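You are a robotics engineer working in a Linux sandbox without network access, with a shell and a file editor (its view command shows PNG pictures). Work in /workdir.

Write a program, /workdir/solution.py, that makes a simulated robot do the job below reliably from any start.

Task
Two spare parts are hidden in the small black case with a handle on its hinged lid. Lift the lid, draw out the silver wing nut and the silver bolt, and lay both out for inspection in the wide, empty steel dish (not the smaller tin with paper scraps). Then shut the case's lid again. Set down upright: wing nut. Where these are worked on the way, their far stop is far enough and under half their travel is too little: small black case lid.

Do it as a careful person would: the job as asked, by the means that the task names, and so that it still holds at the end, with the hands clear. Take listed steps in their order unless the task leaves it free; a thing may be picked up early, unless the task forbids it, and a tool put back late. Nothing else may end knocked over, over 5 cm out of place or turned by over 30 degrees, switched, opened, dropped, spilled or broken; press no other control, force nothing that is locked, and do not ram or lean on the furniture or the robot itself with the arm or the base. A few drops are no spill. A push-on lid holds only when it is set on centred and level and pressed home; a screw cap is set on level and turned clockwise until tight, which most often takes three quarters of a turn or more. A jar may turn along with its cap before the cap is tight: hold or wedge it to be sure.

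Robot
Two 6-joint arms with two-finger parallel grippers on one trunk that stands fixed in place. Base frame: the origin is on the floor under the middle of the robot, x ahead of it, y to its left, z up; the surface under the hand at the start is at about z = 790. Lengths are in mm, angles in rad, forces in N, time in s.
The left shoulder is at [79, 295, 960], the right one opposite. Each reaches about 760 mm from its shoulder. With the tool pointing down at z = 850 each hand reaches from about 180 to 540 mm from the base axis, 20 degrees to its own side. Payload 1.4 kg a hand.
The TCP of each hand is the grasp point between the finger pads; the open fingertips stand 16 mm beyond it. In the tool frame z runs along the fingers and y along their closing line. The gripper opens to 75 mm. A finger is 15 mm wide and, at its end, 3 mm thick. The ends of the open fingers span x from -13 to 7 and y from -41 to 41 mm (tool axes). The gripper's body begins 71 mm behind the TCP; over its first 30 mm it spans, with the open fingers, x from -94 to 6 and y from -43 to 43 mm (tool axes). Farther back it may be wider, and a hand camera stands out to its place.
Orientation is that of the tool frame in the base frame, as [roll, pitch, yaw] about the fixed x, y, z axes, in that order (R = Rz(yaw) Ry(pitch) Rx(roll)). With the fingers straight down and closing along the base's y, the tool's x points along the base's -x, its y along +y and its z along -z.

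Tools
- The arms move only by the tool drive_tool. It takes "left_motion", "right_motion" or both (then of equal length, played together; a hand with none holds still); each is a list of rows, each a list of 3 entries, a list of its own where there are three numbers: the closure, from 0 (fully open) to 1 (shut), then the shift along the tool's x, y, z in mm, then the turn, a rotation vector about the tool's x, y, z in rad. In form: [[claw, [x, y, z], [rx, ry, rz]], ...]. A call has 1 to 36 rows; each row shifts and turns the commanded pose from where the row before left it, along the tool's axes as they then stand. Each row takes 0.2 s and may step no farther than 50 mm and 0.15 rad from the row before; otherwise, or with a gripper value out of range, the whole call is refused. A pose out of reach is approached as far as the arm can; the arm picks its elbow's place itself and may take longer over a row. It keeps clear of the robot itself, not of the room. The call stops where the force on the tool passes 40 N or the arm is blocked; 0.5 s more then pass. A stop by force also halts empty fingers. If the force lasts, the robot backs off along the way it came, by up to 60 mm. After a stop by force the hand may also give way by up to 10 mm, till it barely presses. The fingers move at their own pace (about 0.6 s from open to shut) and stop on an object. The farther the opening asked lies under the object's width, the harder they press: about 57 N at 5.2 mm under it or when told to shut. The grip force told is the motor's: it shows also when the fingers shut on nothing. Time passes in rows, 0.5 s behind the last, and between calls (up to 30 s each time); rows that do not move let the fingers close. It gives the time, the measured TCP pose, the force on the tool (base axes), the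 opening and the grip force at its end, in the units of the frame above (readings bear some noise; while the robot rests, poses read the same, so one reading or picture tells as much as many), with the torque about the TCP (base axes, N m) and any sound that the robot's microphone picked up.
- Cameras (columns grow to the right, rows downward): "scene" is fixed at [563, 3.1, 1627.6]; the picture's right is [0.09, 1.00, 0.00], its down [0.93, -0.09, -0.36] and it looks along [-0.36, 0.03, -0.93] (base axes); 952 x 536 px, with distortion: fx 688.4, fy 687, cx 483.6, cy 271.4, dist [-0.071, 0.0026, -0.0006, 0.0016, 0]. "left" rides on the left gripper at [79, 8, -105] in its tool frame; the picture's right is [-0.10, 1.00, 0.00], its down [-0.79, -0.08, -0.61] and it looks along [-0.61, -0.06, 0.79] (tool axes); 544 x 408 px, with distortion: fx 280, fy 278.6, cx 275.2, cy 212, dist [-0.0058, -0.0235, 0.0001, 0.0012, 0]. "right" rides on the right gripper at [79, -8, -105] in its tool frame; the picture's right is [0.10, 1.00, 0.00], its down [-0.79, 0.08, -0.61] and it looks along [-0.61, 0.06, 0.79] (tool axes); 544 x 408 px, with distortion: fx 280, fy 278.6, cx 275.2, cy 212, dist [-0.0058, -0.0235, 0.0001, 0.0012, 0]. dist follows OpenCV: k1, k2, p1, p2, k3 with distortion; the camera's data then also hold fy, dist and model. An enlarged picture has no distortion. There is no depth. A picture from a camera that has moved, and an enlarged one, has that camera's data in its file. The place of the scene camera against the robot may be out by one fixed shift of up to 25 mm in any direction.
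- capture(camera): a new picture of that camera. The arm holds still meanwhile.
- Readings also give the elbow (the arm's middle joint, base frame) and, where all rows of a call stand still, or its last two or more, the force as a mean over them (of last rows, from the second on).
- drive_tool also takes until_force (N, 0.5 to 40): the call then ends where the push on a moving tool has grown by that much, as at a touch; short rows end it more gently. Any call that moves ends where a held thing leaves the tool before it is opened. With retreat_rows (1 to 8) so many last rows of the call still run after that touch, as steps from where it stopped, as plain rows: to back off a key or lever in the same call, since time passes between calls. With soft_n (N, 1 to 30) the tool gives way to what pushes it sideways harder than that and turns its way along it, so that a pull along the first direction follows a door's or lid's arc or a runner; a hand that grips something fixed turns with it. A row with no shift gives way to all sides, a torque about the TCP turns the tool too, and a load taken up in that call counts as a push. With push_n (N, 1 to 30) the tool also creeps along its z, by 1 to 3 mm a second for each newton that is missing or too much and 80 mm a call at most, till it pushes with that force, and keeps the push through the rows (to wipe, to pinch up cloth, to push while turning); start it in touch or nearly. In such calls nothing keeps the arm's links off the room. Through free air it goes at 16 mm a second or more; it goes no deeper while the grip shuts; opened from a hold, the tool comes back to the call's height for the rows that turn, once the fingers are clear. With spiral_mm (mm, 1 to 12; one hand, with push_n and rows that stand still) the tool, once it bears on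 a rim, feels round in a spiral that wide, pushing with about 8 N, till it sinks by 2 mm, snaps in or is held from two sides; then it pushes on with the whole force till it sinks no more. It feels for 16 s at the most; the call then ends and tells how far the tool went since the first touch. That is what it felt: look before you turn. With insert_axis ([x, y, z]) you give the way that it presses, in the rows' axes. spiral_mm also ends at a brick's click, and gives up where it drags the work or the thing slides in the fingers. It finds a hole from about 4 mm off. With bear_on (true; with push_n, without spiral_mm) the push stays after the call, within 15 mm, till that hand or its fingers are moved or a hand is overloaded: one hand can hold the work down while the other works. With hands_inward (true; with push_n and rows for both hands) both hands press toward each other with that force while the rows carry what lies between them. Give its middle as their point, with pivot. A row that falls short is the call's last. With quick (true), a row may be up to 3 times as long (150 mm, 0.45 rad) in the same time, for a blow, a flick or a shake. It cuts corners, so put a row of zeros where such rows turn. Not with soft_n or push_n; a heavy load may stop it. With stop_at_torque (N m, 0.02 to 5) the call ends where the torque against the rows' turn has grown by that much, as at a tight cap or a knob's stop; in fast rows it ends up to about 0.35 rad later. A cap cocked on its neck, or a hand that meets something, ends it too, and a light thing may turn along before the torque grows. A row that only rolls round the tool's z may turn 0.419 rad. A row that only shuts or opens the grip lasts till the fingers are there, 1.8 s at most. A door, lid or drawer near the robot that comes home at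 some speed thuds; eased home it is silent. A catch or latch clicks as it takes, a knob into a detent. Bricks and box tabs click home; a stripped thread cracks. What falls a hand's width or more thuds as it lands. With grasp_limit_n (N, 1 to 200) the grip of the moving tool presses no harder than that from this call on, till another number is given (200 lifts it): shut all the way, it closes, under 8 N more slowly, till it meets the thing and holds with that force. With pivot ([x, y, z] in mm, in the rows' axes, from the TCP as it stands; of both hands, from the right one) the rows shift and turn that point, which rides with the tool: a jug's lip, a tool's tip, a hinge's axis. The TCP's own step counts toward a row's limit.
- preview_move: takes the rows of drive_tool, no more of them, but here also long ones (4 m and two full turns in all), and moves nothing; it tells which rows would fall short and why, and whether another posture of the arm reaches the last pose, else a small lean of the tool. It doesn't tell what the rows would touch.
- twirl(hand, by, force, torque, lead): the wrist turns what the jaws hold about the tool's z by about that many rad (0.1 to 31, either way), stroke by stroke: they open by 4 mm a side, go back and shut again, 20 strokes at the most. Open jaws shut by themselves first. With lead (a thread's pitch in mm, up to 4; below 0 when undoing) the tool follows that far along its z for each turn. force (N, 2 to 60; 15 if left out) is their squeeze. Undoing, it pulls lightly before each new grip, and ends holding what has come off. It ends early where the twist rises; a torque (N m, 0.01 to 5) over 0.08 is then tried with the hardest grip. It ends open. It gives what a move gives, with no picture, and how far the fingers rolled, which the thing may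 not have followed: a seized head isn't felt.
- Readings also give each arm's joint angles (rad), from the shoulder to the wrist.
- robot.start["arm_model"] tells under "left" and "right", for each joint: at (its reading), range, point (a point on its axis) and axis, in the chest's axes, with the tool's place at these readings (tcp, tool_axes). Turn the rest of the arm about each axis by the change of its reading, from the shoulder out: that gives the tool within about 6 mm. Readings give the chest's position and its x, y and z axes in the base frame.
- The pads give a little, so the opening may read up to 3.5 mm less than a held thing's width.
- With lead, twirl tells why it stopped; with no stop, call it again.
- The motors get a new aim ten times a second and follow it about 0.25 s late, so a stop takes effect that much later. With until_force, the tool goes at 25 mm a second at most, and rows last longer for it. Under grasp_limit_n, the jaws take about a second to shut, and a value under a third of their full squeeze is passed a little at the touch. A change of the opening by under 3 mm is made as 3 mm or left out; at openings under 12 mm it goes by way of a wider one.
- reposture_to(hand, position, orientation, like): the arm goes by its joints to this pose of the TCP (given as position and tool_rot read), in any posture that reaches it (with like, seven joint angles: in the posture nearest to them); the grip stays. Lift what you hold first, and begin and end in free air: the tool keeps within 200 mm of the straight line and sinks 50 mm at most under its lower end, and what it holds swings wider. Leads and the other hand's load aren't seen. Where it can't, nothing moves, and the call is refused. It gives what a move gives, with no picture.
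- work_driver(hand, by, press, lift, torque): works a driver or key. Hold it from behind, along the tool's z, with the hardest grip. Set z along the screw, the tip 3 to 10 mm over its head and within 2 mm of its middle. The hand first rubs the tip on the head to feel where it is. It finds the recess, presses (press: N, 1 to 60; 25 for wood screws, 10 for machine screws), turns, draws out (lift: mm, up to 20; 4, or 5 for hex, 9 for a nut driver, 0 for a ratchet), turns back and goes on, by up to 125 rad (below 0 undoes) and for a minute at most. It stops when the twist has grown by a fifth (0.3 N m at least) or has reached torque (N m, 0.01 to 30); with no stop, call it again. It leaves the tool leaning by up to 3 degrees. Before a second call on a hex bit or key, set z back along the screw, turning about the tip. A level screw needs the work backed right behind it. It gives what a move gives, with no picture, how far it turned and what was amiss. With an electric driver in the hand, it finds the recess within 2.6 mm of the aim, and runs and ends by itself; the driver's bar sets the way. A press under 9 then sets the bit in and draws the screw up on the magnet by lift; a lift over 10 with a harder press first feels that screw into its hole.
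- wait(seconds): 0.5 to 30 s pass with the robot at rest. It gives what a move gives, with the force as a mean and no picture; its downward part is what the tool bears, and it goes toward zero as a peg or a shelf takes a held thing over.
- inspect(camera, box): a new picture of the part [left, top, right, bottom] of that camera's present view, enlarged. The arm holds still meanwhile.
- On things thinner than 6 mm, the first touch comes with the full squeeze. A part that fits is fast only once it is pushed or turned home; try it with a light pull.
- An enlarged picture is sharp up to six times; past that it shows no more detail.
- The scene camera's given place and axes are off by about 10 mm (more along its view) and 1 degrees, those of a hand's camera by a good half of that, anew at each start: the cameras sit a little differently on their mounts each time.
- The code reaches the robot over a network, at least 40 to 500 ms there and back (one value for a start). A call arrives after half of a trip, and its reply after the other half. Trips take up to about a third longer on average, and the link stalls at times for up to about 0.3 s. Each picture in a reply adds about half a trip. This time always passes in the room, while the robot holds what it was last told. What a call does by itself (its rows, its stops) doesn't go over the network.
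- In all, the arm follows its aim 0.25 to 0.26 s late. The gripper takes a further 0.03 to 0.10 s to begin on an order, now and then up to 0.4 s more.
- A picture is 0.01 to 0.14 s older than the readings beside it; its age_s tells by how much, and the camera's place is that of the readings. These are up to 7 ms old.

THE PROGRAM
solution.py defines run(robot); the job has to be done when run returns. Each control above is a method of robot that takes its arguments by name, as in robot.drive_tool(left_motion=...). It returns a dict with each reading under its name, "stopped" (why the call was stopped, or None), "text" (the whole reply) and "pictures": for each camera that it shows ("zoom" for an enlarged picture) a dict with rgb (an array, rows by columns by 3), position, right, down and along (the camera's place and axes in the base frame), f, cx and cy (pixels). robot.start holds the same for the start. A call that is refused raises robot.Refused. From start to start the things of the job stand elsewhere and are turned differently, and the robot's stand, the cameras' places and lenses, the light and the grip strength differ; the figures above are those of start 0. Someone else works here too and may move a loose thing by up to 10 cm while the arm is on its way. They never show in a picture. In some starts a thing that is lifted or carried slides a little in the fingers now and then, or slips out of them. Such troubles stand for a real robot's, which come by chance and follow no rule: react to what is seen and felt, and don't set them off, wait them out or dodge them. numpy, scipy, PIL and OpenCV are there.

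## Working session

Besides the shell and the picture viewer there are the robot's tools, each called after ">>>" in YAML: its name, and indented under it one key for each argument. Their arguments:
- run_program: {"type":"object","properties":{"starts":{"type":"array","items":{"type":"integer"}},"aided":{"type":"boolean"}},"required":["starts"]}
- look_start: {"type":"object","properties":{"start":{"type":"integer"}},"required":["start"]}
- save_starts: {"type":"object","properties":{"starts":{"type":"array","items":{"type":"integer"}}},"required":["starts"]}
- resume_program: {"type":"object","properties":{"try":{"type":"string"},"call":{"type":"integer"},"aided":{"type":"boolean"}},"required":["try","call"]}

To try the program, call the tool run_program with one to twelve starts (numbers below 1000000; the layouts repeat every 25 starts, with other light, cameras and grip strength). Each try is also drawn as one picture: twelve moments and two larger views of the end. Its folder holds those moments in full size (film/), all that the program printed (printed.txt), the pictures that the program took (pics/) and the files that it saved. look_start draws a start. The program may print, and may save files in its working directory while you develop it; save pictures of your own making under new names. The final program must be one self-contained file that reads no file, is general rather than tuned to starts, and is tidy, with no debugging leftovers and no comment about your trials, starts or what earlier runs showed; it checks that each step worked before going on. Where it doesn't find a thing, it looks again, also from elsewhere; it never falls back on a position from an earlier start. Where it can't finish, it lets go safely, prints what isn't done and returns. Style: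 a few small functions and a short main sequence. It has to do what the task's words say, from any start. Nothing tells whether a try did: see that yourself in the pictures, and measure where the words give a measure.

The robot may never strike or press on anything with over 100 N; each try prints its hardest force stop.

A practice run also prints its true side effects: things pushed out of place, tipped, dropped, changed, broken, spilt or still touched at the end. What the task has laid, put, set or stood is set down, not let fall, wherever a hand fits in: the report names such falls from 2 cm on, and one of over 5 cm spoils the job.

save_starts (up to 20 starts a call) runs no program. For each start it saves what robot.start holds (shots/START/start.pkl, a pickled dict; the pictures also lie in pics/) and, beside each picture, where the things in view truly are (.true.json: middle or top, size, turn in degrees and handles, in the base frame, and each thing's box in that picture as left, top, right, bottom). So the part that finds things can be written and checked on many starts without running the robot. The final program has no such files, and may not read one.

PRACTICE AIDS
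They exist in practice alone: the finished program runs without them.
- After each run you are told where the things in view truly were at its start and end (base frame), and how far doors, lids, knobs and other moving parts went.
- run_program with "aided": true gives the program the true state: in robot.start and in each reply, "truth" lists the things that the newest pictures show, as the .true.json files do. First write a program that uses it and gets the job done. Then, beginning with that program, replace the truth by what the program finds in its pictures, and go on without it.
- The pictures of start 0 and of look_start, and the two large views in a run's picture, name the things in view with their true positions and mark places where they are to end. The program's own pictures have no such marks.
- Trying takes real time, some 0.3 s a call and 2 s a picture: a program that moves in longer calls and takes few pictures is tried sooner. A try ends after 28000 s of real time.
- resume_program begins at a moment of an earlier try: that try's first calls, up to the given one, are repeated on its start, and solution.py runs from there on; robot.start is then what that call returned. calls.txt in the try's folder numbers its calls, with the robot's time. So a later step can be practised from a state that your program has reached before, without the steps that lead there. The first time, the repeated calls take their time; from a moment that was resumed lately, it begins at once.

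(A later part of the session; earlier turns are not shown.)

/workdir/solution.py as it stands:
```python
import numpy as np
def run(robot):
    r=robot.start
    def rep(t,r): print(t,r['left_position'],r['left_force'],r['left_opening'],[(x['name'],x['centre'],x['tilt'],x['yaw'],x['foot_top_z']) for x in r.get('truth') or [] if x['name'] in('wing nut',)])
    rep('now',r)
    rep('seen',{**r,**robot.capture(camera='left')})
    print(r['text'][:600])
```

```bash
cd /workdir && wc -l src/*.py && cat dev/build.sh && cat src/head.py src/motion.py src/vision.py
```

```text
  156 src/arm.py
  109 src/case.py
   67 src/dish.py
   42 src/fingers.py
   11 src/head.py
  275 src/job.py
   72 src/motion.py
   98 src/parts.py
  158 src/plan.py
  163 src/vision.py
 1151 total
#!/bin/bash
# build.sh [probe]: with no argument the final file; 'spy' the final file with recording
cd /workdir
parts=""; for f in head motion vision fingers arm case dish parts plan job; do [ -f src/$f.py ] && parts="$parts src/$f.py"; done
python3 - "$1" $parts <<'PY'
import sys
s="\n\n\n".join(open(f).read().strip("\n") for f in sys.argv[2:])+"\n"
if sys.argv[1]: s+=open('dev/hook.py').read()+open('dev/%s.py'%sys.argv[1]).read()
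open('solution.py','w').write(s); compile(s,'solution.py','exec'); print(len(s.splitlines()),'lines')
PY
from collections import namedtuple
from itertools import product

import cv2
import numpy as np
from numpy.linalg import inv
from scipy.ndimage import gaussian_filter1d
from scipy.spatial.transform import Rotation as Rot

TABLE = 790.0
OPEN = 75.0
# ---------------------------------------------------------------- poses

DOWN = np.diag([-1.0, 1.0, -1.0])


def turn(axis, degrees):
    """Pose that turns about one axis."""
    return pose(rotation=Rot.from_euler(axis, degrees, degrees=True).as_matrix())


def pose(position=(0, 0, 0), rotation=np.eye(3)):
    T = np.eye(4)
    T[:3, :3], T[:3, 3] = rotation, position
    return T


def shift(x=0.0, y=0.0, z=0.0):
    return pose((x, y, z))


def twist(v):
    """Pose from a shift and a rotation vector."""
    return pose(v[:3], Rot.from_rotvec(v[3:6]).as_matrix())


def apply(T, points):
    """Points moved by a pose, or by each of several poses."""
    offset = T[:3, 3] if T.ndim == 2 else T[..., None, :3, 3]
    return np.asarray(points, float) @ np.swapaxes(T[..., :3, :3], -1, -2) + offset


def rotvec(R):
    return cv2.Rodrigues(np.ascontiguousarray(R))[0].ravel()


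def heading(T):
    """Degrees by which a frame's x axis is turned about the vertical."""
    return float(np.degrees(np.arctan2(T[1, 0], T[0, 0])))


def apart(A, B):
    """Distance between two poses, with a radian counted as 100 mm."""
    return np.linalg.norm(A[:3, 3] - B[:3, 3]) + 100 * np.linalg.norm(rotvec(A[:3, :3].T @ B[:3, :3]))


def level(T, z):
    """A frame set upright at a height."""
    return shift(T[0, 3], T[1, 3], z) @ turn("z", heading(T))


def tool_at(position, yaw=0.0, pitch=0.0):
    """Tool pointing down, turned by yaw about z, then leaned by pitch about y."""
    return pose(position) @ turn("y", pitch) @ turn("z", yaw) @ pose(rotation=DOWN)


def above(tool, height):
    """A tool pose raised along the plane of its finger pads."""
    up = np.array([0, 0, 1]) - tool[2, 1] * tool[:3, 1]
    return shift(*height * up / up[2]) @ tool


def between(A, B, step=30.0, angle=0.12):
    """Evenly spaced poses from behind A up to B."""
    way, spin = B[:3, 3] - A[:3, 3], Rot.from_matrix(A[:3, :3].T @ B[:3, :3]).as_rotvec()
    n = int(max(1, np.ceil(np.linalg.norm(way) / step), np.ceil(np.linalg.norm(spin) / angle)))
    return [pose(A[:3, 3] + way * k / n, A[:3, :3] @ Rot.from_rotvec(spin * k / n).as_matrix())
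            for k in range(1, n + 1)]


def through(poses, step=30.0):
    """The poses with evenly spaced ones between them."""
    return [poses[0]] + [T for A, B in zip(poses, poses[1:]) for T in between(A, B, step)]
# ---------------------------------------------------------------- pictures

class View:
    """A picture freed of lens distortion, with its camera's pose in the base frame."""

    def __init__(self, picture, mount=np.eye(4)):
        axes = np.array([picture["right"], picture["down"], picture["along"]], float).T
        self.given = pose(picture["position"], Rot.from_matrix(axes).as_matrix())
        self.camera = self.given @ mount
        f = picture["f"]
        self.K = np.array([[f, 0, picture["cx"]], [0, picture.get("fy", f), picture["cy"]], [0, 0, 1]])
        rgb = np.asarray(picture["rgb"], np.float32)
        self.clear = np.ones(rgb.shape[:2], np.float32)
        if picture.get("dist") is not None:
            maps = cv2.initUndistortRectifyMap(self.K, np.array(picture["dist"], float), None, self.K,
                                               rgb.shape[1::-1], cv2.CV_32FC1)
            rgb = cv2.remap(rgb, *maps, cv2.INTER_CUBIC, borderMode=cv2.BORDER_REPLICATE)
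            self.clear = cv2.remap(self.clear, *maps, cv2.INTER_NEAREST)
        self.rgb, self.grey = rgb, rgb.mean(axis=2)
        self.tool = None

    def project(self, points):
        local = (np.asarray(points, float) - self.camera[:3, 3]) @ self.camera[:3, :3]
        return local[..., :2] / np.maximum(local[..., 2:], 1.0) * self.K[[0, 1], [0, 1]] + self.K[:2, 2]

    def on_plane(self, pixels, frame, height=0.0):
        """Where the rays of these pixels meet a level plane of a frame, in that frame."""
        eye = inv(frame) @ self.camera
        flat = (np.asarray(pixels, float) - self.K[:2, 2]) / self.K[[0, 1], [0, 1]]
        rays = flat @ eye[:3, :2].T + eye[:3, 2]
        return eye[:3, 3] + rays * (height - eye[2, 3]) / rays[..., 2:]

    def scale(self, point):
        """Pixels per mm at a point."""
        return self.K[0, 0] / max((point - self.camera[:3, 3]) @ self.camera[:3, 2], 1.0)

    def hide(self, points, margin=2.0):
        """Mark what lies behind a convex body as not visible."""
        self.clear = self.clear * (1 - self.cover(points, margin))

    def cover(self, points, margin=0.0):
        mask = np.zeros(self.grey.shape, np.uint8)
        hull = cv2.convexHull(np.clip(self.project(points), -2e4, 2e4).astype(np.float32))
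        hull = np.round(hull * 16).astype(np.int32)
        cv2.fillConvexPoly(mask, hull, 1, shift=4)
        if margin:
            width = int(np.ceil(2 * margin * self.scale(np.mean(points, axis=0))))
            cv2.polylines(mask, [hull], True, 1, min(width, 200), shift=4)
        return mask

    def from_above(self, frame, xs, ys, height=0.0):
        """The picture laid onto a level plane of a frame: brightness and visibility, [x, y]."""
        grid = np.stack(np.broadcast_arrays(xs[:, None], ys[None], height), -1)
        pixels = self.project(apply(frame, grid))
        return sample(self.grey, pixels), sample(self.clear, pixels) > 0.99


def sample(image, pixels):
    """Image values at any pixel positions; zero outside."""
    flat = np.clip(np.reshape(pixels, (-1, 2)), -9, 9999).astype(np.float32)
    rows = np.pad(flat, ((0, 1024 - len(flat) % 1024), (0, 0))).reshape(-1, 1024, 2)
    values = cv2.remap(image, rows, None, cv2.INTER_LINEAR).reshape((-1,) + image.shape[2:])
    return values[:len(flat)].reshape(np.shape(pixels)[:-1] + image.shape[2:])


def along_line(view, points, gap):
    """Points every few pixels along a line in space, with the line's normals in the picture."""
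    pixels = view.project(points)
    run = np.r_[0, np.cumsum(np.linalg.norm(np.diff(pixels, axis=0), axis=1) + 1e-9)]
    at = np.arange(gap / 2, min(run[-1], 2e4), gap)
    k = np.searchsorted(run, at) - 1
    share = ((at - run[k]) / (run[k + 1] - run[k]))[:, None]
    way = (pixels[k + 1] - pixels[k]) / (run[k + 1] - run[k])[:, None]
    return points[k] * (1 - share) + points[k + 1] * share, way[:, ::-1] * [1, -1]


def outline(view, points, gap=4.0):
    """Points on the outline of a convex body, with outward normals in the picture."""
    order = cv2.convexHull(view.project(points).astype(np.float32), returnPoints=False).ravel()
    return along_line(view, points[np.r_[order, order[0]]], gap)


def find_steps(view, pixels, normals, reach):
    """How far along each normal the picture steps from dark to light, and how clear the step is."""
    steps = np.arange(-reach - 2, reach + 2.01, 0.5)
    lines = pixels[:, None] + steps[:, None] * normals[:, None]
    side = normals[:, None, ::-1] * [1, -1]
    profile = sum(sample(view.grey, lines + k * side) for k in (-1, 0, 1)) / 3
    rise = gaussian_filter1d(profile, 1.6, axis=1, order=1, mode="nearest")
    rise *= sample(view.clear, lines) > 0.99
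    merit = rise / (np.roll(profile, 4, axis=1) + 60) * np.exp(-0.5 * (steps / (reach + 1)) ** 2)
    row = np.arange(len(pixels))
    k = 4 + merit[:, 4:-4].argmax(axis=1)
    for _ in range(2):
        k += (rise[row, k + 1] > rise[row, k]).astype(int) - (rise[row, k - 1] > rise[row, k])
    a, b, c = rise[row, k - 1], rise[row, k], rise[row, k + 1]
    peak = np.clip(0.5 * (a - c) / np.minimum(a - 2 * b + c, -1e-6), -1, 1)
    return steps[k] + 0.5 * peak, np.clip(b / 4 - 0.3, 0, 1) * (np.minimum(a, c) > 0)


def fit_edges(view, edges, spread, reaches, finder=find_steps):
    """Fit a model to the edges of a picture.

    edges(v) gives, for the model's parameters v, a function from parameters to points in space
    and those points' normals in the picture; spread says how far each parameter may stray.
    Returns the parameters and the share of the points that lie on an edge.
    """
    spread = np.array(spread, float)
    v, share = np.zeros(len(spread)), 0.0
    for reach in reaches:
        points, normals = edges(v)
        pixels = view.project(points(v))
        seen = sample(view.clear, pixels) > 0.99
        if seen.sum() < 20:
            return v, 0.0
        offset, weight = finder(view, pixels, normals, reach)
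        J = np.stack([((view.project(points(v + d)) - pixels) * normals).sum(1) / 0.01
                      for d in np.diag(0.01 * spread)], axis=1)
        step = np.zeros(len(v))
        for loose in (reach, reach / 2, reach / 4, reach / 4, reach / 6, reach / 6):
            w = seen * weight / (1 + ((offset - J @ step) / loose) ** 2) ** 2 / (0.5 + reach / 4) ** 2
            step = np.linalg.solve(J.T @ (J * w[:, None]) + np.eye(len(v)), J.T @ (w * offset) - v / spread)
        v = v + step * spread
        share = np.mean((np.abs(offset - J @ step) < 1.0)[seen] & (weight[seen] > 0))
    return v, share


def edge_field(view, blur, spread, faint=0.03):
    """Direction of the picture's edges, whichever side is lighter, as (cos, sin) of twice the normal's angle."""
    smooth = cv2.GaussianBlur(np.log(np.maximum(view.grey, 0) + 20), (0, 0), max(blur, 0.6))
    gy, gx = np.array(np.gradient(smooth)) * max(blur, 0.6) * 2.5 * view.clear
    tensor = cv2.GaussianBlur(np.dstack([gx * gx - gy * gy, 2 * gx * gy, gx * gx + gy * gy]), (0, 0), spread)
    return (tensor[..., :2] / (tensor[..., 2:] + (2 * faint) ** 2) * view.clear[..., None]).astype(np.float32)


def agreement(field, pixels, normals):
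    """For each point, 1 on an edge with this normal, -1 on one across it, 0 on a plain surface."""
    doubled = np.stack([normals[:, 0] ** 2 - normals[:, 1] ** 2, 2 * normals[:, 0] * normals[:, 1]], -1)
    return (sample(field, pixels) * doubled.astype(np.float32)).sum(-1)


def climb(score, v, steps, rounds=12):
    """Parameters near v with a higher score; score takes rows of parameters."""
    v, steps = np.array(v, float), np.array(steps, float)
    ways = np.mgrid[(slice(-1, 2),) * len(v)].reshape(len(v), -1).T
    for _ in range(rounds):
        scores = score(v + ways * steps)
        best = scores.argmax()
        v = v + ways[best] * steps
        steps *= 0.9 if ways[best].any() else 0.5
    return v, scores[best]


def twists(rows):
    """Poses from rows of shifts and rotation vectors."""
    T = np.tile(np.eye(4), (len(rows), 1, 1))
    T[:, :3, :3], T[:, :3, 3] = Rot.from_rotvec(rows[:, 3:6]).as_matrix(), rows[:, :3]
    return T


def circle(radius, z, count=48):
    a = np.linspace(0, 2 * np.pi, count + 1)
    return np.c_[radius * np.cos(a), radius * np.sin(a), np.full(count + 1, z)]
```

```bash
cd /workdir && cat src/fingers.py src/arm.py src/case.py
```

```text
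# ---------------------------------------------------------------- the hand in its own picture

# A finger's outline as its camera sees it: x, y outward from the pad, z (tool frame).
FINGER = np.array([[6.5, 21.2, -44.5], [6.5, 7.8, -12.5], [6.5, 2.5, 16], [6.5, 0.2, 16], [-3.5, 0.2, 16],
                   [-8.5, 0.2, 12.5], [-17.4, 0.3, 1.2], [-29.5, 1, -11.2], [-40.7, 1.8, -24.5]])
TIP = 16.0


def finger(opening, side, points=FINGER):
    return (points + [0, opening / 2, 0]) * [1, side, 1]


def hide_hand(view, opening):
    root = np.r_[FINGER[:2], FINGER[6:], [[6.5, 0, -60], [6.5, 30, -64], [-70, 0, -60], [-70, 28, -60]]]
    for side in (-1, 1):
        view.hide(apply(view.tool, finger(opening, side, FINGER[1:7])), 1.5)
        view.hide(apply(view.tool, finger(opening, side, root)), 1.5)
    view.hide(apply(view.tool, [[x, y, z] for x in (-20, 15) for y in (-70, 70) for z in (-90, -64)]))


def step_score(view, pixels, normals, gap):
    """Evidence for an outline: how much of it is lighter just outside than just inside."""
    light, dark = (sample(view.grey, pixels + k * gap * normals) for k in (1, -1))
    seen = np.minimum(*(sample(view.clear, pixels + k * gap * normals) for k in (1, -1))) > 0.99
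    step = np.clip(np.log((light + 10) / (dark + 10)) / 0.7, -1, 1)
    return ((step - 0.25) * seen).sum(-1)


def fit_mount(view, opening):
    """The hand camera's true pose in the tool frame, from the outline of the fingers."""
    lines = [along_line(view, apply(view.tool, finger(opening, side)[::-side]), 3.0) for side in (-1, 1)]
    points, normals = (np.vstack(part) for part in zip(*lines))
    local = apply(inv(view.camera), points)
    tries = np.mgrid[-14:15:2, -14:15:2, -20:21:4].reshape(3, -1).T
    pixels = view.project(apply(view.camera, local + tries[:, None]))
    first = shift(*tries[step_score(view, pixels, normals, 3).argmax()])

    def placed(v):
        return apply(view.camera @ twist(v) @ first, local)

    v, share = fit_edges(view, lambda v: (placed, normals), [6, 6, 6, 0.01, 0.01, 0.01], (6, 4, 2, 2))
    return inv(view.tool) @ view.camera @ inv(twist(v) @ first), share
# ---------------------------------------------------------------- arms

class Trouble(Exception):
    """A step did not work out."""


class Chain:
    """Kinematics of one arm, to keep every command inside the joints' ranges."""

    def __init__(self, start, side):
        model = start["arm_model"][side]
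        chest = pose(start["chest position"], np.array(start["chest axes"]).T)
        used = [i for i, (low, high) in enumerate(model["range"]) if high > low]
        axes = np.array(model["axis"])[used] @ chest[:3, :3].T
        self.axes = axes / np.linalg.norm(axes, axis=1)[:, None]
        self.points = apply(chest, model["point"])[used]
        self.zero = np.array(model["at"])[used]
        self.low, self.high = np.array(model["range"])[used].T
        self.tool = chest @ pose(model["tcp"], Rot.from_matrix(np.array(model["tool_axes"]).T).as_matrix())

    def forward(self, q):
        """Tool poses and Jacobians for rows of joint angles."""
        T, axes, points = np.tile(np.eye(4), (len(q), 1, 1)), [], []
        for axis, point, angles in zip(self.axes, self.points, (q - self.zero).T):
            axes.append(T[:, :3, :3] @ axis)
            points.append(T[:, :3, :3] @ point + T[:, :3, 3])
            R = Rot.from_rotvec(np.outer(angles, axis)).as_matrix()
            T[:, :3, 3] = points[-1] - T[:, :3, :3] @ R @ point
            T[:, :3, :3] = T[:, :3, :3] @ R
        T, axes = T @ self.tool, np.stack(axes, 1)
        return T, np.concatenate([np.cross(axes, T[:, None, :3, 3] - np.stack(points, 1)), 200 * axes], 2)

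    def room(self, goals, bent=False):
        """For each pose, the angle left to the nearest joint stop; negative where it is out of reach.

        With `bent`, an elbow near full stretch counts as being near a stop.
        """
        goals = np.reshape(goals, (-1, 4, 4))
        q = np.tile(self.zero, (len(goals), 1))
        for _ in range(16):
            T, J = self.forward(q)
            spin = Rot.from_matrix(goals[:, :3, :3] @ T[:, :3, :3].transpose(0, 2, 1)).as_rotvec()
            miss = np.c_[goals[:, :3, 3] - T[:, :3, 3], 200 * spin]
            step = np.linalg.solve(J @ J.transpose(0, 2, 1) + 25 * np.eye(6), J @ miss[..., None])[..., 0]
            q += step / np.maximum(1, 2 * np.abs(step).max(axis=1, keepdims=True))
        room = np.minimum(q - self.low, self.high - q).min(axis=1)
        if bent:
            room = np.minimum(room, 0.4 * (q[:, 2] - 0.55))
        return np.where(np.linalg.norm(miss, axis=1) < 1, room, -1.0)


class Arm:
    """One arm with its hand and hand camera."""

    def __init__(self, robot, side):
        self.robot, self.side, self.chain = robot, side, Chain(robot.start, side)
        self.note(robot.start)
        self.aim, self.asked = self.tool, OPEN
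        self.calibrate(robot.start["pictures"][side])

    def note(self, reply):
        rotation = Rot.from_euler("xyz", reply[self.side + "_tool_rot"]).as_matrix()
        self.tool = pose(reply[self.side + "_position"], rotation)
        self.opening, self.force = reply[self.side + "_opening"], np.array(reply[self.side + "_force"])

    def calibrate(self, picture):
        self.lens = View(picture)
        self.lens.tool = self.tool
        self.mount, share = fit_mount(self.lens, self.opening)
        return share

    def outward(self, point):
        """Level direction from the shoulder to a point."""
        way = point[:2] - self.chain.points[0][:2]
        return way / np.linalg.norm(way)

    def facing(self, point, lean=15.0):
        """Tool at a point with its wrist straight, leaning outward."""
        x, y = self.outward(point)
        return pose(point) @ turn("z", np.degrees(np.arctan2(y, x))) @ tool_at((0, 0, 0), 0, -lean)

    def reaches(self, *poses, room=0.04):
        return self.chain.room(poses).min() > room

    def move(self, *poses, opening=None, step=35.0, **options):
        """Go through these poses; returns why the arm stopped short, or None."""
        self.asked = self.asked if opening is None else opening
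        path = through([self.aim, *(poses or [self.aim])], step)
        if poses and not self.reaches(*path[1:], room=min(0.01, self.chain.room(self.aim)[0] - 0.01)):
            raise Trouble(f"the {self.side} arm does not reach {path[-1][:3, 3].round()}")
        steps = [inv(A) @ B for A, B in zip(path, path[1:])]
        rows = [[1 - self.asked / OPEN, D[:3, 3].tolist(), rotvec(D[:3, :3]).tolist()] for D in steps]
        for first in range(0, len(rows), 36):
            reply = self.robot.drive_tool(**{self.side + "_motion": rows[first:first + 36]}, **options)
            self.note(reply)
            if reply["stopped"]:
                self.aim = min(through(path, 1.0), key=lambda T: apart(T, self.tool))
                return reply["stopped"]
        self.aim = path[-1]
        return None

    def go(self, *poses, **options):
        stopped = self.move(*poses, **options)
        if stopped:
            raise Trouble(f"the {self.side} arm was stopped: {stopped}")

    def lag(self):
        """The shift that makes up for how far the tool trails its command."""
        return shift(*(self.aim[:3, 3] - self.tool[:3, 3]))

    def approach(self, *poses, **options):
        """Go through poses that lie in a line, each time making up for the lag on the way so far."""
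        self.go(poses[0], **options)
        for T in poses[1:]:
            self.go(self.lag() @ T, step=12)

    def settle(self, goal, within=1.0):
        """Bring the tool's reading to a pose, but for its height, against the joints' friction."""
        for _ in range(5):
            self.go(self.lag() @ goal, step=12)
            miss = self.tool[:3, 3] - goal[:3, 3]
            if np.linalg.norm(miss * (1, 1, 0.3)) < within:
                return

    def touch_down(self, goal):
        """Lower the tool from just above a pose until it meets something; returns how far above the pose that was."""
        for height in (17, 10):
            self.go(self.lag() @ above(goal, height), step=12)
        last = np.inf
        for _ in range(3):
            if not self.move(above(self.aim, -35), step=5, until_force=5):
                raise Trouble("the hand felt no surface under it")
            height = self.tool[2, 3] - goal[2, 3]
            if height < 3.5 or height > last - 1.5:
                break
            last = height
        return height

    def view(self, picture):
        view = View(picture)
        view.tool, view.camera = self.tool, self.tool @ self.mount
        hide_hand(view, self.opening)
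        return view

    def look(self):
        return self.view(self.robot.capture(camera=self.side)["pictures"][self.side])

    def zoom(self, point, half):
        """An enlarged picture that reaches this many mm around a point."""
        self.lens.camera = self.tool @ self.mount
        (u, v), pixels = self.lens.project(point), max(36.0, half * self.lens.scale(point))
        rows, columns = self.lens.grey.shape
        pixels = min(pixels, rows / 2)
        u, v = np.clip(u, pixels * 4 / 3, columns - pixels * 4 / 3), np.clip(v, pixels, rows - pixels)
        box = [int(u - pixels * 4 / 3), int(v - pixels), int(u + pixels * 4 / 3), int(v + pixels)]
        return self.view(self.robot.inspect(camera=self.side, box=box)["pictures"]["zoom"])
# ---------------------------------------------------------------- the case

# Case frame: origin in the middle of its foot, x toward the hinge, z up.
HINGE = np.array([41.0, 0.0, 36.0])
HANDLE = np.array([0.0, 0.0, 78.0])
LID_EDGE = np.array([-41.0, 0.0, 41.0])
CASE_FLOOR = 4.0
CaseFit = namedtuple("CaseFit", "evidence share frame lid")


def rounded_block(half_x, half_y, low, high, corner, low_edge, high_edge):
    """Points on a block with rounded corners and edges."""
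    points = []
    for z, edge, up in ((low, low_edge, 1), (high, high_edge, -1)):
        for b in np.linspace(0, np.pi / 2, 4):
            radius = corner - edge * (1 - np.sin(b))
            for a in np.radians(np.arange(7.5, 360, 15)):
                points.append([np.sign(np.cos(a)) * (half_x - corner) + radius * np.cos(a),
                               np.sign(np.sin(a)) * (half_y - corner) + radius * np.sin(a),
                               z + up * edge * (1 - np.cos(b))])
    return np.array(points)


def block(xs, ys, zs):
    return np.array([[x, y, z] for x in xs for y in ys for z in zs], float)


BASE = rounded_block(40.1, 69.8, 0, 35, 5, 2, 0)
LID = rounded_block(40.7, 70.6, 36.6, 47.6, 4.8, 2.8, 3.5)
BARS = [block((-4, 4), ys, zs) for ys, zs in (((-40, 40), (72, 82)), ((-40, -30), (46, 80)), ((30, 40), (46, 80)))]


def lid_frame(angle):
    return shift(*HINGE) @ turn("y", angle) @ shift(*-HINGE)


def case_outline(view, frame, angle):
    """Sharp outline points of base and lid, each in its own frame, and their normals in the picture."""
    lid = frame @ lid_frame(angle)
    in_front = apply(inv(lid), view.camera[:3, 3])[2] > 42
    handle = np.max([view.cover(apply(lid, bar)) for bar in BARS], axis=0) * in_front
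    found = []
    for own, body, other in ((frame, BASE, view.cover(apply(lid, LID), 1)), (lid, LID, view.cover(apply(frame, BASE)))):
        points, normals = outline(view, apply(own, body), max(2.0, 3 * view.scale(frame[:3, 3])))
        free = sample((handle | other).astype(np.float32), view.project(points) + 1.5 * normals) < 0.01
        points = apply(inv(own), points)
        in_gap = (angle > 20) & (np.hypot(*(points - HINGE)[:, ::2].T) < 9) & (np.abs(points[:, 1]) < 64)
        free &= (points[:, 2] > 12) & ~in_gap
        found.append((points[free], normals[free]))
    return found[0][0], found[1][0], np.vstack([found[0][1], found[1][1]])


def dark_area(view, frame, angle):
    """Square mm that are darker than the table inside the case's silhouette, less those that are not."""
    grey, seen = view.from_above(frame, *[np.arange(-160, 161, 8.0)] * 2)
    table = np.percentile(grey[seen], 70) if seen.any() else 255
    inside = view.cover(apply(frame, BASE)) | view.cover(apply(frame @ lid_frame(angle), LID))
    dark = np.clip((0.62 - view.grey / table) / 0.15, -1, 1)
    return (dark * inside * view.clear).sum() / view.scale(frame[:3, 3]) ** 2


def fit_case(view, frame, angles, search=16.0, yaws=(0,), depth=5.0, tilt=0.04):
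    """Pose of the case and angle of its lid near a guess, and the share of its outline that fits."""
    mm = view.scale(frame[:3, 3])
    moves = np.mgrid[-search:search + 1:4, -search:search + 1:4, 0:1].reshape(3, -1).T
    tries = []
    for angle in angles:
        for yaw in yaws:
            turned = frame @ turn("z", yaw)
            base, lid, normals = case_outline(view, turned, angle)
            points = np.vstack([base, apply(lid_frame(angle), lid)])
            score = step_score(view, view.project(apply(turned, points + moves[:, None])), normals, max(3, 4 * mm))
            tries.append((score.max(), turned @ shift(*moves[score.argmax()]), angle))
    _, frame, angle = max(tries, key=lambda t: t[0])

    def edges(v):
        base, lid, normals = case_outline(view, frame @ twist(v), angle + v[6])
        return (lambda u: apply(frame @ twist(u), np.vstack([base, apply(lid_frame(angle + u[6]), lid)]))), normals

    reaches = [max(2, round(r * mm)) for r in (9, 7, 5, 3, 2, 1, 1)]
    v, share = fit_edges(view, edges, [9, 9, depth, tilt, tilt, 0.06, 5 if len(angles) > 1 else 0.3], reaches)
    frame, angle = frame @ twist(v), angle + v[6]
    base, lid, _ = case_outline(view, frame, angle)
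    length = sample(view.clear, view.project(apply(frame, np.vstack([base, apply(lid_frame(angle), lid)])))).sum()
    return CaseFit((share - 0.6) * length + dark_area(view, frame, angle) / 120, share, frame, angle)


def read_case(view, frame, **options):
    """The best fit of the case with its lid shut, ajar or at its stop."""
    return max((fit_case(view, frame, angles, **options) for angles in ([0], range(40, 96, 3), [100])),
               key=lambda fit: fit.evidence)


def search_case(view):
    """The case anywhere on the table, or None."""
    xs, ys = np.arange(200, 700, 2.0), np.arange(-450, 500, 2.0)
    grey, seen = view.from_above(np.eye(4), xs, ys, TABLE + 40)
    dark = (seen & (grey < 0.55 * np.percentile(grey[seen], 65))).astype(np.uint8)
    dark = cv2.morphologyEx(cv2.morphologyEx(dark, cv2.MORPH_CLOSE, np.ones((5, 5))), cv2.MORPH_OPEN, np.ones((7, 7)))
    fits = []
    for blob in cv2.findContours(dark, cv2.RETR_EXTERNAL, cv2.CHAIN_APPROX_NONE)[0]:
        if 5000 < 4 * cv2.contourArea(blob) < 32000:
            (j, i), _, _ = cv2.minAreaRect(blob)
            guess = shift(xs[0] + 2 * i, ys[0] + 2 * j, TABLE)
            fit = max((fit_case(view, guess, [lid], 48, range(-48, 49, 8), 30) for lid in (0, 75, 100)),
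                      key=lambda fit: fit.evidence)
            if fit.share > 0.85 and sample(view.clear, view.project(apply(fit.frame, BASE))).mean() > 0.9:
                fits.append(fit)
    return max(fits, key=lambda fit: fit.share, default=None)
```

```bash
cd /workdir && cat src/dish.py src/parts.py src/plan.py
```

```text
# ---------------------------------------------------------------- the dish

# Dish frame: origin in the middle of its foot, z up.
RIM_RADIUS, RIM_HEIGHT = 74.0, 41.0
FLOOR_RADIUS, DISH_FLOOR = 63.5, 14.0


def dish_lines(view, frame):
    """Visible points on the dish's rim and round its floor, in its own frame, and their normals in the picture."""
    gap = 5 * view.scale(frame[:3, 3])
    rim, floor = (along_line(view, apply(frame, circle(*c)), gap)
                  for c in ((RIM_RADIUS, RIM_HEIGHT), (FLOOR_RADIUS, DISH_FLOOR)))
    inside = np.linalg.norm(view.on_plane(view.project(floor[0]), frame, RIM_HEIGHT)[:, :2], axis=1) < RIM_RADIUS - 3
    return apply(inv(frame), np.vstack([rim[0], floor[0][inside]])), np.vstack([rim[1], floor[1][inside]])


def find_ridges(view, pixels, normals, reach):
    """How far along each normal the picture changes most, and how clearly."""
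    steps = np.arange(-reach - 4, reach + 4.01, 0.5)
    lines = pixels[:, None] + steps[:, None] * normals[:, None]
    side = normals[:, None, ::-1] * [1, -1]
    profile = np.log(np.maximum(sum(sample(view.grey, lines + k * side) for k in (-1, 0, 1)) / 3, 0) + 20)
    change = np.abs(gaussian_filter1d(profile, 1.2, axis=1, order=1, mode="nearest")) * (sample(view.clear, lines) > 0.99)
    change = gaussian_filter1d(change, 3.0, axis=1, mode="nearest")
    k = 8 + (change * np.exp(-0.5 * (steps / (reach + 1)) ** 2))[:, 8:-8].argmax(axis=1)
    return steps[k], np.clip(change[np.arange(len(k)), k] / 0.02 - 0.3, 0, 1)


def fit_dish(view, frame, search=30.0, depth=6.0):
    """Pose of the dish near a guess, and the share of its lines that lie on edges."""
    mm = view.scale(frame[:3, 3])
    field = edge_field(view, 0.7 * mm, 2 * mm)
    for reach in (search, 12):
        points, normals = dish_lines(view, frame)
        moves = np.mgrid[-reach:reach + 1:3, -reach:reach + 1:3, -depth:depth + 1:depth].reshape(3, -1).T
        score = agreement(field, view.project(apply(frame, points + moves[:, None])), normals).sum(1)
        frame = frame @ shift(*moves[score.argmax()])

    def edges(v):
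        points, normals = dish_lines(view, frame @ twist(np.r_[v, 0]))
        return (lambda u: apply(frame @ twist(np.r_[u, 0]), points)), normals

    reaches = [max(2, round(r * mm)) for r in (5, 4, 3, 2, 2)]
    v, _ = fit_edges(view, edges, [6, 6, depth, 0.04, 0.04], reaches, find_ridges)
    frame = frame @ twist(np.r_[v, 0])
    points, normals = dish_lines(view, frame)
    pixels = view.project(apply(frame, points))
    seen = sample(view.clear, pixels) > 0.99
    hits = agreement(edge_field(view, 0.5 * mm, mm), pixels, normals)[seen] > 0.4
    return frame, hits.sum() / max(seen.sum(), 60)


def search_dish(view):
    """The dish anywhere on the table, or None."""
    middle = shift(420, 0, TABLE)
    mm = view.scale(middle[:3, 3])
    field = edge_field(view, 0.7 * mm, 3 * mm)
    points, normals = dish_lines(view, middle)
    spots = np.mgrid[-160:201:5, -400:401:5, 0:1].reshape(3, -1).T
    scores = agreement(field, view.project(apply(middle, points + spots[:, None])), normals).sum(1)
    fits = []
    for _ in range(4):
        best = spots[scores.argmax()]
        fits.append(fit_dish(view, middle @ shift(*best), 24, 25))
        scores[np.linalg.norm(spots - best, axis=1) < 60] = -np.inf
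    frame, share = max(fits, key=lambda fit: fit[1])
    return frame if share > 0.7 else None
# ---------------------------------------------------------------- the two parts

# Where the fingers shut on a lying part: they close along y after a turn by yaw.
Hold = namedtuple("Hold", "x y yaw width opening slack cost")


class Part:
    """A spare part: convex bodies and lines in its own frame, and the ways in which it can lie.

    The frame's origin is under its middle as it stands, x runs along its length and z up.
    """

    def __init__(self, name, bodies, faces, rests, holds, thread=None):
        self.name, self.bodies, self.faces, self.points = name, bodies, faces, np.vstack(bodies)
        self.rests, self.holds, self.thread = rests, holds, thread

    def lines(self, view, frame):
        """Points on its visible edges, in its own frame, and their normals in the picture."""
        gap = 1.5 * view.scale(frame[:3, 3])
        hulls = [cv2.convexHull(view.project(apply(frame, body)).astype(np.float32)) for body in self.bodies]
        found = []
        for body, hull in zip(self.bodies, hulls):
            points, normals = outline(view, apply(frame, body), gap)
            free = [all(cv2.pointPolygonTest(other, tuple(p), False) < 0 for other in hulls if other is not hull)
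                    for p in view.project(points)]
            found.append((points[free], normals[free]))
        eye = apply(inv(frame), view.camera[:3, 3])
        for ring, facing in self.faces:
            if facing * eye[2] > 0.3 * np.linalg.norm(eye):
                found.append(along_line(view, apply(frame, ring), gap * 0.7))
        points, normals = (np.vstack(column) for column in zip(*found))
        return apply(inv(frame), points), normals


def wing(side):
    shape = [(6, 4.5), (13, 9), (17, 13), (18.4, 15.8), (18, 18), (15.5, 19), (12.5, 17.6), (5.3, 9.5)]
    return np.array([[side * x, y, z] for x, z in shape for y in (-1.3, 1.3)])


def lying_rod(radius, ends, corners):
    """A rod along x that lies, head and tip, on a level surface."""
    rod = np.vstack([circle(radius, end, corners)[:, [2, 0, 1]] for end in ends])
    return apply(shift(z=6.8) @ turn("y", -3.5), rod)


ON_SIDE = [shift(z=5.6) @ turn("x", -96) @ turn("z", roll) @ shift(z=-5) for roll in (-11, 11)]
NUT = Part("wing nut", [np.vstack([circle(7.5, 0, 20), circle(6, 9.5, 20)]), wing(1), wing(-1)],
           [(circle(3.7, 9.5), 1), (circle(5.9, 9.5), 1), (circle(3.7, 0), -1), (circle(7.4, 0), -1)],
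           [np.eye(4)] + ON_SIDE, [[Hold(0, 0, 0, 13, 30, 3.5, 0)], [], []])
BOLT = Part("bolt", [lying_rod(4.7, (-28.4, 21.6), 20), lying_rod(9.6, (21.6, 28.2), 6)], [], [np.eye(4)],
            [[Hold(2, 0, 0, 10, 27, 10, 0), Hold(-10, 0, 0, 10, 27, 8, 1.2)]],
            thread=apply(shift(z=6.8) @ turn("y", -3.5), [[x, 0, 0] for x in np.linspace(-26, 19, 24)]))


def part_scores(view, fields, part, frame, moves):
    """How well a part matches the picture at a pose, after each of several moves in the base frame."""
    def match(field, points, normals):
        pixels = view.project(apply(moves @ frame, points))
        return agreement(field, pixels, normals).sum(-1) / np.maximum(sample(view.clear, pixels).sum(-1), 0.75 * len(points))

    score = match(fields[0], *part.lines(view, frame))
    if part.thread is None:
        return score
    line = view.project(apply(frame, part.thread))
    way = np.tile((line[-1] - line[0]) / np.linalg.norm(line[-1] - line[0]), (len(line), 1))
    return 0.7 * score + 0.3 * match(fields[1], part.thread, way)


def find_part(view, part, ground, reach, depth=2.0, rest=None):
    """The part's best match on a level surface around the origin of `ground`: pose, way of lying, score.

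    With a way of lying given, `ground` is about where and how the part is expected.
    """
    mm = view.scale(ground[:3, 3])
    thread = edge_field(view, 0.1 * mm, mm, 0.05)
    coarse, fine = ([edge_field(view, blur * mm, spread * mm), thread] for blur, spread in ((0.6, 1.0), (0.5, 0.3)))
    grid = np.mgrid[-reach:reach + 1:2, -reach:reach + 1:2, 0:1].reshape(3, -1).T
    moves = twists(np.c_[grid @ ground[:3, :3].T, 0 * grid])
    ways = product(range(len(part.rests)), range(0, 360, 10)) if rest is None else product([rest], range(-24, 25, 8))
    tries = []
    for rest, yaw in ways:
        scores = part_scores(view, coarse, part, ground @ turn("z", yaw) @ part.rests[rest], moves)
        tries.append((scores.max(), moves[scores.argmax()] @ ground @ turn("z", yaw), rest))
    fits = []
    for _, spot, rest in sorted(tries, key=lambda t: -t[0])[:8]:
        sight = spot[:3, 3] - view.camera[:3, 3]
        sight = inv(spot)[:3, :3] @ sight / abs(sight @ spot[:3, 2])

        def moved(rows):
            return spot @ twists(np.c_[rows[:, :2], 0 * rows[:, :3], rows[:, 2]] + np.outer(rows[:, 3], np.r_[sight, 0, 0, 0]))

        def score(rows):
            return part_scores(view, fine, part, spot @ part.rests[rest], moved(rows) @ inv(spot)) - 0.01 * (rows[:, 3] / depth) ** 2

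        v, best = climb(score, np.zeros(4), [1, 1, 0.05, depth])
        fits.append((best, moved(v[None])[0], rest))
    best, spot, rest = max(fits, key=lambda f: f[0])
    return spot, rest, best
# ---------------------------------------------------------------- what is known, and planning with it

CARRY = TABLE + 64.0  # fingertips at this height pass over the walls of case and dish
LOW = 25.0  # and at this height above a floor they pass over a part
Lying = namedtuple("Lying", "spot rest")
Grasp = namedtuple("Grasp", "tool held hold")


def hand_points(opening):
    """Points all over fingers, gripper body and hand camera, in the tool frame."""
    points = [block(np.linspace(-94, 6, 9), np.linspace(-45, 45, 7), (-71, -100, -130)),
              block((60, 82, 104), (-22, 0, 22), (-90, -112, -134))]
    for z in np.arange(TIP, -70, -6.0):
        back = np.interp(-z, [-16, -12.5, 24.5, 60], [-3.5, -8.5, -40.7, -70])
        outer = opening / 2 + np.interp(-z, [-16, 12.5, 44.5, 71], [2.5, 7.8, 21, 30])
        points.append(block(np.linspace(back, 6.5, int(3 - back / 8)), (-outer, outer), [z]))
    return np.vstack(points)


def gap_to_box(points, middle, half):
    beyond = np.abs(points - middle) - half
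    return np.linalg.norm(np.maximum(beyond, 0), axis=-1) + np.minimum(beyond.max(axis=-1), 0)


class Bench:
    """Where the case, its lid, the dish and the parts were last seen."""

    def __init__(self):
        self.case, self.lid, self.dish, self.parts = None, 0.0, None, {}

    def beside_case(self, points):
        return gap_to_box(apply(inv(self.case), points)[..., :2], 0, (38.5, 68.5))

    def from_dish_middle(self, points):
        return np.linalg.norm(apply(inv(self.dish), points)[..., :2], axis=-1)

    def holder(self, point):
        """What a thing at this point lies in or on."""
        if self.beside_case(point) < 0:
            return "case"
        return "dish" if self.from_dish_middle(point) < RIM_RADIUS - 4 else "table"

    def floor(self, holder):
        return {"case": self.case @ shift(z=CASE_FLOOR), "dish": self.dish @ shift(z=DISH_FLOOR),
                "table": shift(z=TABLE)}[holder]

    def mouth(self, holder):
        """The rim through which the floor of the case or the dish is seen."""
        if holder == "case":
            return apply(self.case, block((-37.5, 37.5), (-67.5, 67.5), [35]))
        return apply(self.dish, circle(RIM_RADIUS - 3, RIM_HEIGHT))

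    def update(self, holder, frame):
        """Note a new pose of the case or the dish; what lies in it goes along."""
        moved = frame @ inv(getattr(self, holder))
        for part, (spot, rest) in self.parts.items():
            if self.holder(spot[:3, 3]) == holder:
                self.parts[part] = Lying(moved @ spot, rest)
        setattr(self, holder, frame)

    def clearance(self, points, but=None):
        """Least distance of each set of points from case, lid, dish and all parts but one."""
        in_lid = apply(inv(self.case @ lid_frame(self.lid)), points)
        case_z, dish_z = (apply(inv(frame), points)[..., 2] for frame in (self.case, self.dish))
        wall = np.interp(dish_z, [DISH_FLOOR, RIM_HEIGHT], [FLOOR_RADIUS + 2, RIM_RADIUS - 2])
        gaps = [np.maximum(np.abs(self.beside_case(points)) - 1.5, case_z - 36),
                gap_to_box(in_lid, (0, 0, 42), (41, 71, 6)), gap_to_box(in_lid, (0, 0, 64), (4, 40, 18)),
                np.maximum(np.abs(self.from_dish_middle(points) - wall) - 3, dish_z - RIM_HEIGHT - 1)]
        for part, (spot, rest) in self.parts.items():
            if part is not but:
                low, high = part.points.min(0), part.points.max(0)
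                gaps.append(gap_to_box(apply(inv(spot @ part.rests[rest]), points), (low + high) / 2, (high - low) / 2))
        return np.min(gaps, axis=(0, -1))

    def route(self, arm, goal, points, but=None):
        """A way to a pose that the arm can follow and on which these points touch nothing."""
        ends = np.array([arm.aim, goal])
        need = min(10, self.clearance(apply(ends, points), but).min() - 1)
        middle = ends[:, :3, 3].mean(0)
        neutral = arm.facing(middle)
        for height, back, turning in product((0, 110, 170, 220), (0, 50, 110), (False, True)):
            via = [shift(*-back * arm.outward(T[:3, 3]), max(0, TABLE + height - T[2, 3])) @ T for T in ends]
            if turning:
                via.insert(1, shift(*(via[0] + via[1])[:3, 3] / 2 - middle) @ neutral)
            way = np.array(through([arm.aim] + via + [goal], 12))
            if arm.reaches(*way[2:]) and self.clearance(apply(way, points), but).min() > need:
                return [T for T, before in zip(via + [goal], [arm.aim] + via) if apart(T, before) > 0.1] or [goal]
        raise Trouble(f"there is no free way for the {arm.side} arm to {goal[:3, 3].round()}")

    def merit(self, arm, tools, points, part):
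        """How comfortable each tool pose, and the pose above it, is for the arm; negative where it fails."""
        merit = np.minimum(self.clearance(apply(tools, points), part) / 3 - 0.3, 2.0)
        good = merit > 0
        if good.any():
            room = np.minimum(*(arm.chain.room(poses, bent=True) for poses in (tools[good], [hover(T) for T in tools[good]])))
            merit[good] = np.minimum(merit[good], room / 0.08 - 1)
        return merit

    def places(self, arm, part, grasp, holder, rest=0):
        """Places in the dish or on the table where the arm can set a part down, the best first."""
        if holder == "dish":
            offsets = [(x, y) for x, y in product(range(-33, 34, 11), repeat=2) if 20 < np.hypot(x, y) < 35]
        else:
            ends = self.case[:2, 3], self.dish[:2, 3]
            offsets = [ends[0] + share * (ends[1] - ends[0]) + (x, 0)
                       for share, x in product(np.linspace(0.2, 0.8, 13), (-60, -30, 0, 30))]
        spots = np.array([self.floor(holder) @ shift(x, y) @ turn("z", yaw)
                          for (x, y), yaw in product(offsets, range(0, 360, 20))])
        room = self.clearance(apply(spots @ part.rests[rest], part.points), part)
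        good = (room > (12 if holder == "dish" else 24)) & [self.holder(T[:3, 3]) == holder for T in spots]
        spots, room = spots[good], room[good]
        if not good.any():
            return []
        tools = spots @ part.rests[rest] @ inv(grasp.held)
        merit = self.merit(arm, tools, hand_points(grasp.hold.opening), part)
        turning = np.array([np.linalg.norm(rotvec(T[:3, :3] @ arm.facing(T[:3, 3])[:3, :3].T)) for T in tools])
        order = np.argsort(-merit - np.minimum(room, 45) / 30 + 0.3 * turning)
        return [Lying(spots[i], rest) for i in order if merit[i] > 0]

    def hidden(self, points, eyes):
        """For each place of a camera, the share of these points that lie behind the wall of the case."""
        points, eyes = apply(inv(self.case), points)[None], apply(inv(self.case), eyes)[:, None]
        crossing = points + (eyes - points) * (36 - points[..., 2:]) / (eyes - points)[..., 2:]
        return ((np.abs(crossing[..., :2]) > (37, 67)).any(-1) & (np.abs(points[..., :2]) < (38, 68)).all(-1)).mean(-1)

    def grasps(self, arm, part, lying):
        """The grasps with which the arm can take a part from where it lies, each with its cost."""
        rated = []
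        for hold in part.holds[lying.rest]:
            grasps, costs = zip(*grasp_choices(hold))
            tools = np.array([lying.spot @ grasp.tool for grasp in grasps])
            merit = self.merit(arm, tools, hand_points(hold.opening), part)
            hidden = self.hidden(apply(lying.spot @ part.rests[lying.rest], part.points),
                                 (tools @ arm.mount)[:, :3, 3] + (0, 0, LOW))
            rated += [(cost, arm, grasp) for cost, grasp, good in zip(costs + 1.5 * hidden - merit, grasps, merit) if good > 0]
        return rated


def hover(tool):
    """The pose above, with the fingertips at carrying height."""
    low = above(tool, LOW)
    return shift(z=CARRY - apply(low, (0, 0, TIP))[2]) @ low


def resting_tool(yaw, lean, roll):
    """A leaning tool with its fingertips on the origin."""
    tool = turn("z", yaw) @ turn("x", roll) @ tool_at((0, 0, 0), 0, -lean)
    tips = apply(tool, [(6.5, 0, TIP), (-3.5, 0, TIP)])
    return shift(-tips[:, 0].mean(), -tips[:, 1].mean(), -tips[:, 2].min()) @ tool


def grasp_choices(hold):
    """Ways to take a part by one of its holds, in the frame of its spot, each with a cost."""
    for yaw, lean, roll, aside in product((0, 180), (-5, 5, 15, 25, 32), (0, -4, 4, -8, 8, -14, 14), (0, -3, 3, -5.5, 5.5)):
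        frame = shift(hold.x, hold.y) @ turn("z", hold.yaw)
        held = inv(frame @ resting_tool(yaw, lean, 0))
        cost = hold.cost + ((lean - 8) / 20) ** 2 + abs(roll) / 30 + (aside / 5.5) ** 2
        yield Grasp(frame @ shift(y=aside) @ resting_tool(yaw, lean, roll), held, hold), cost
```

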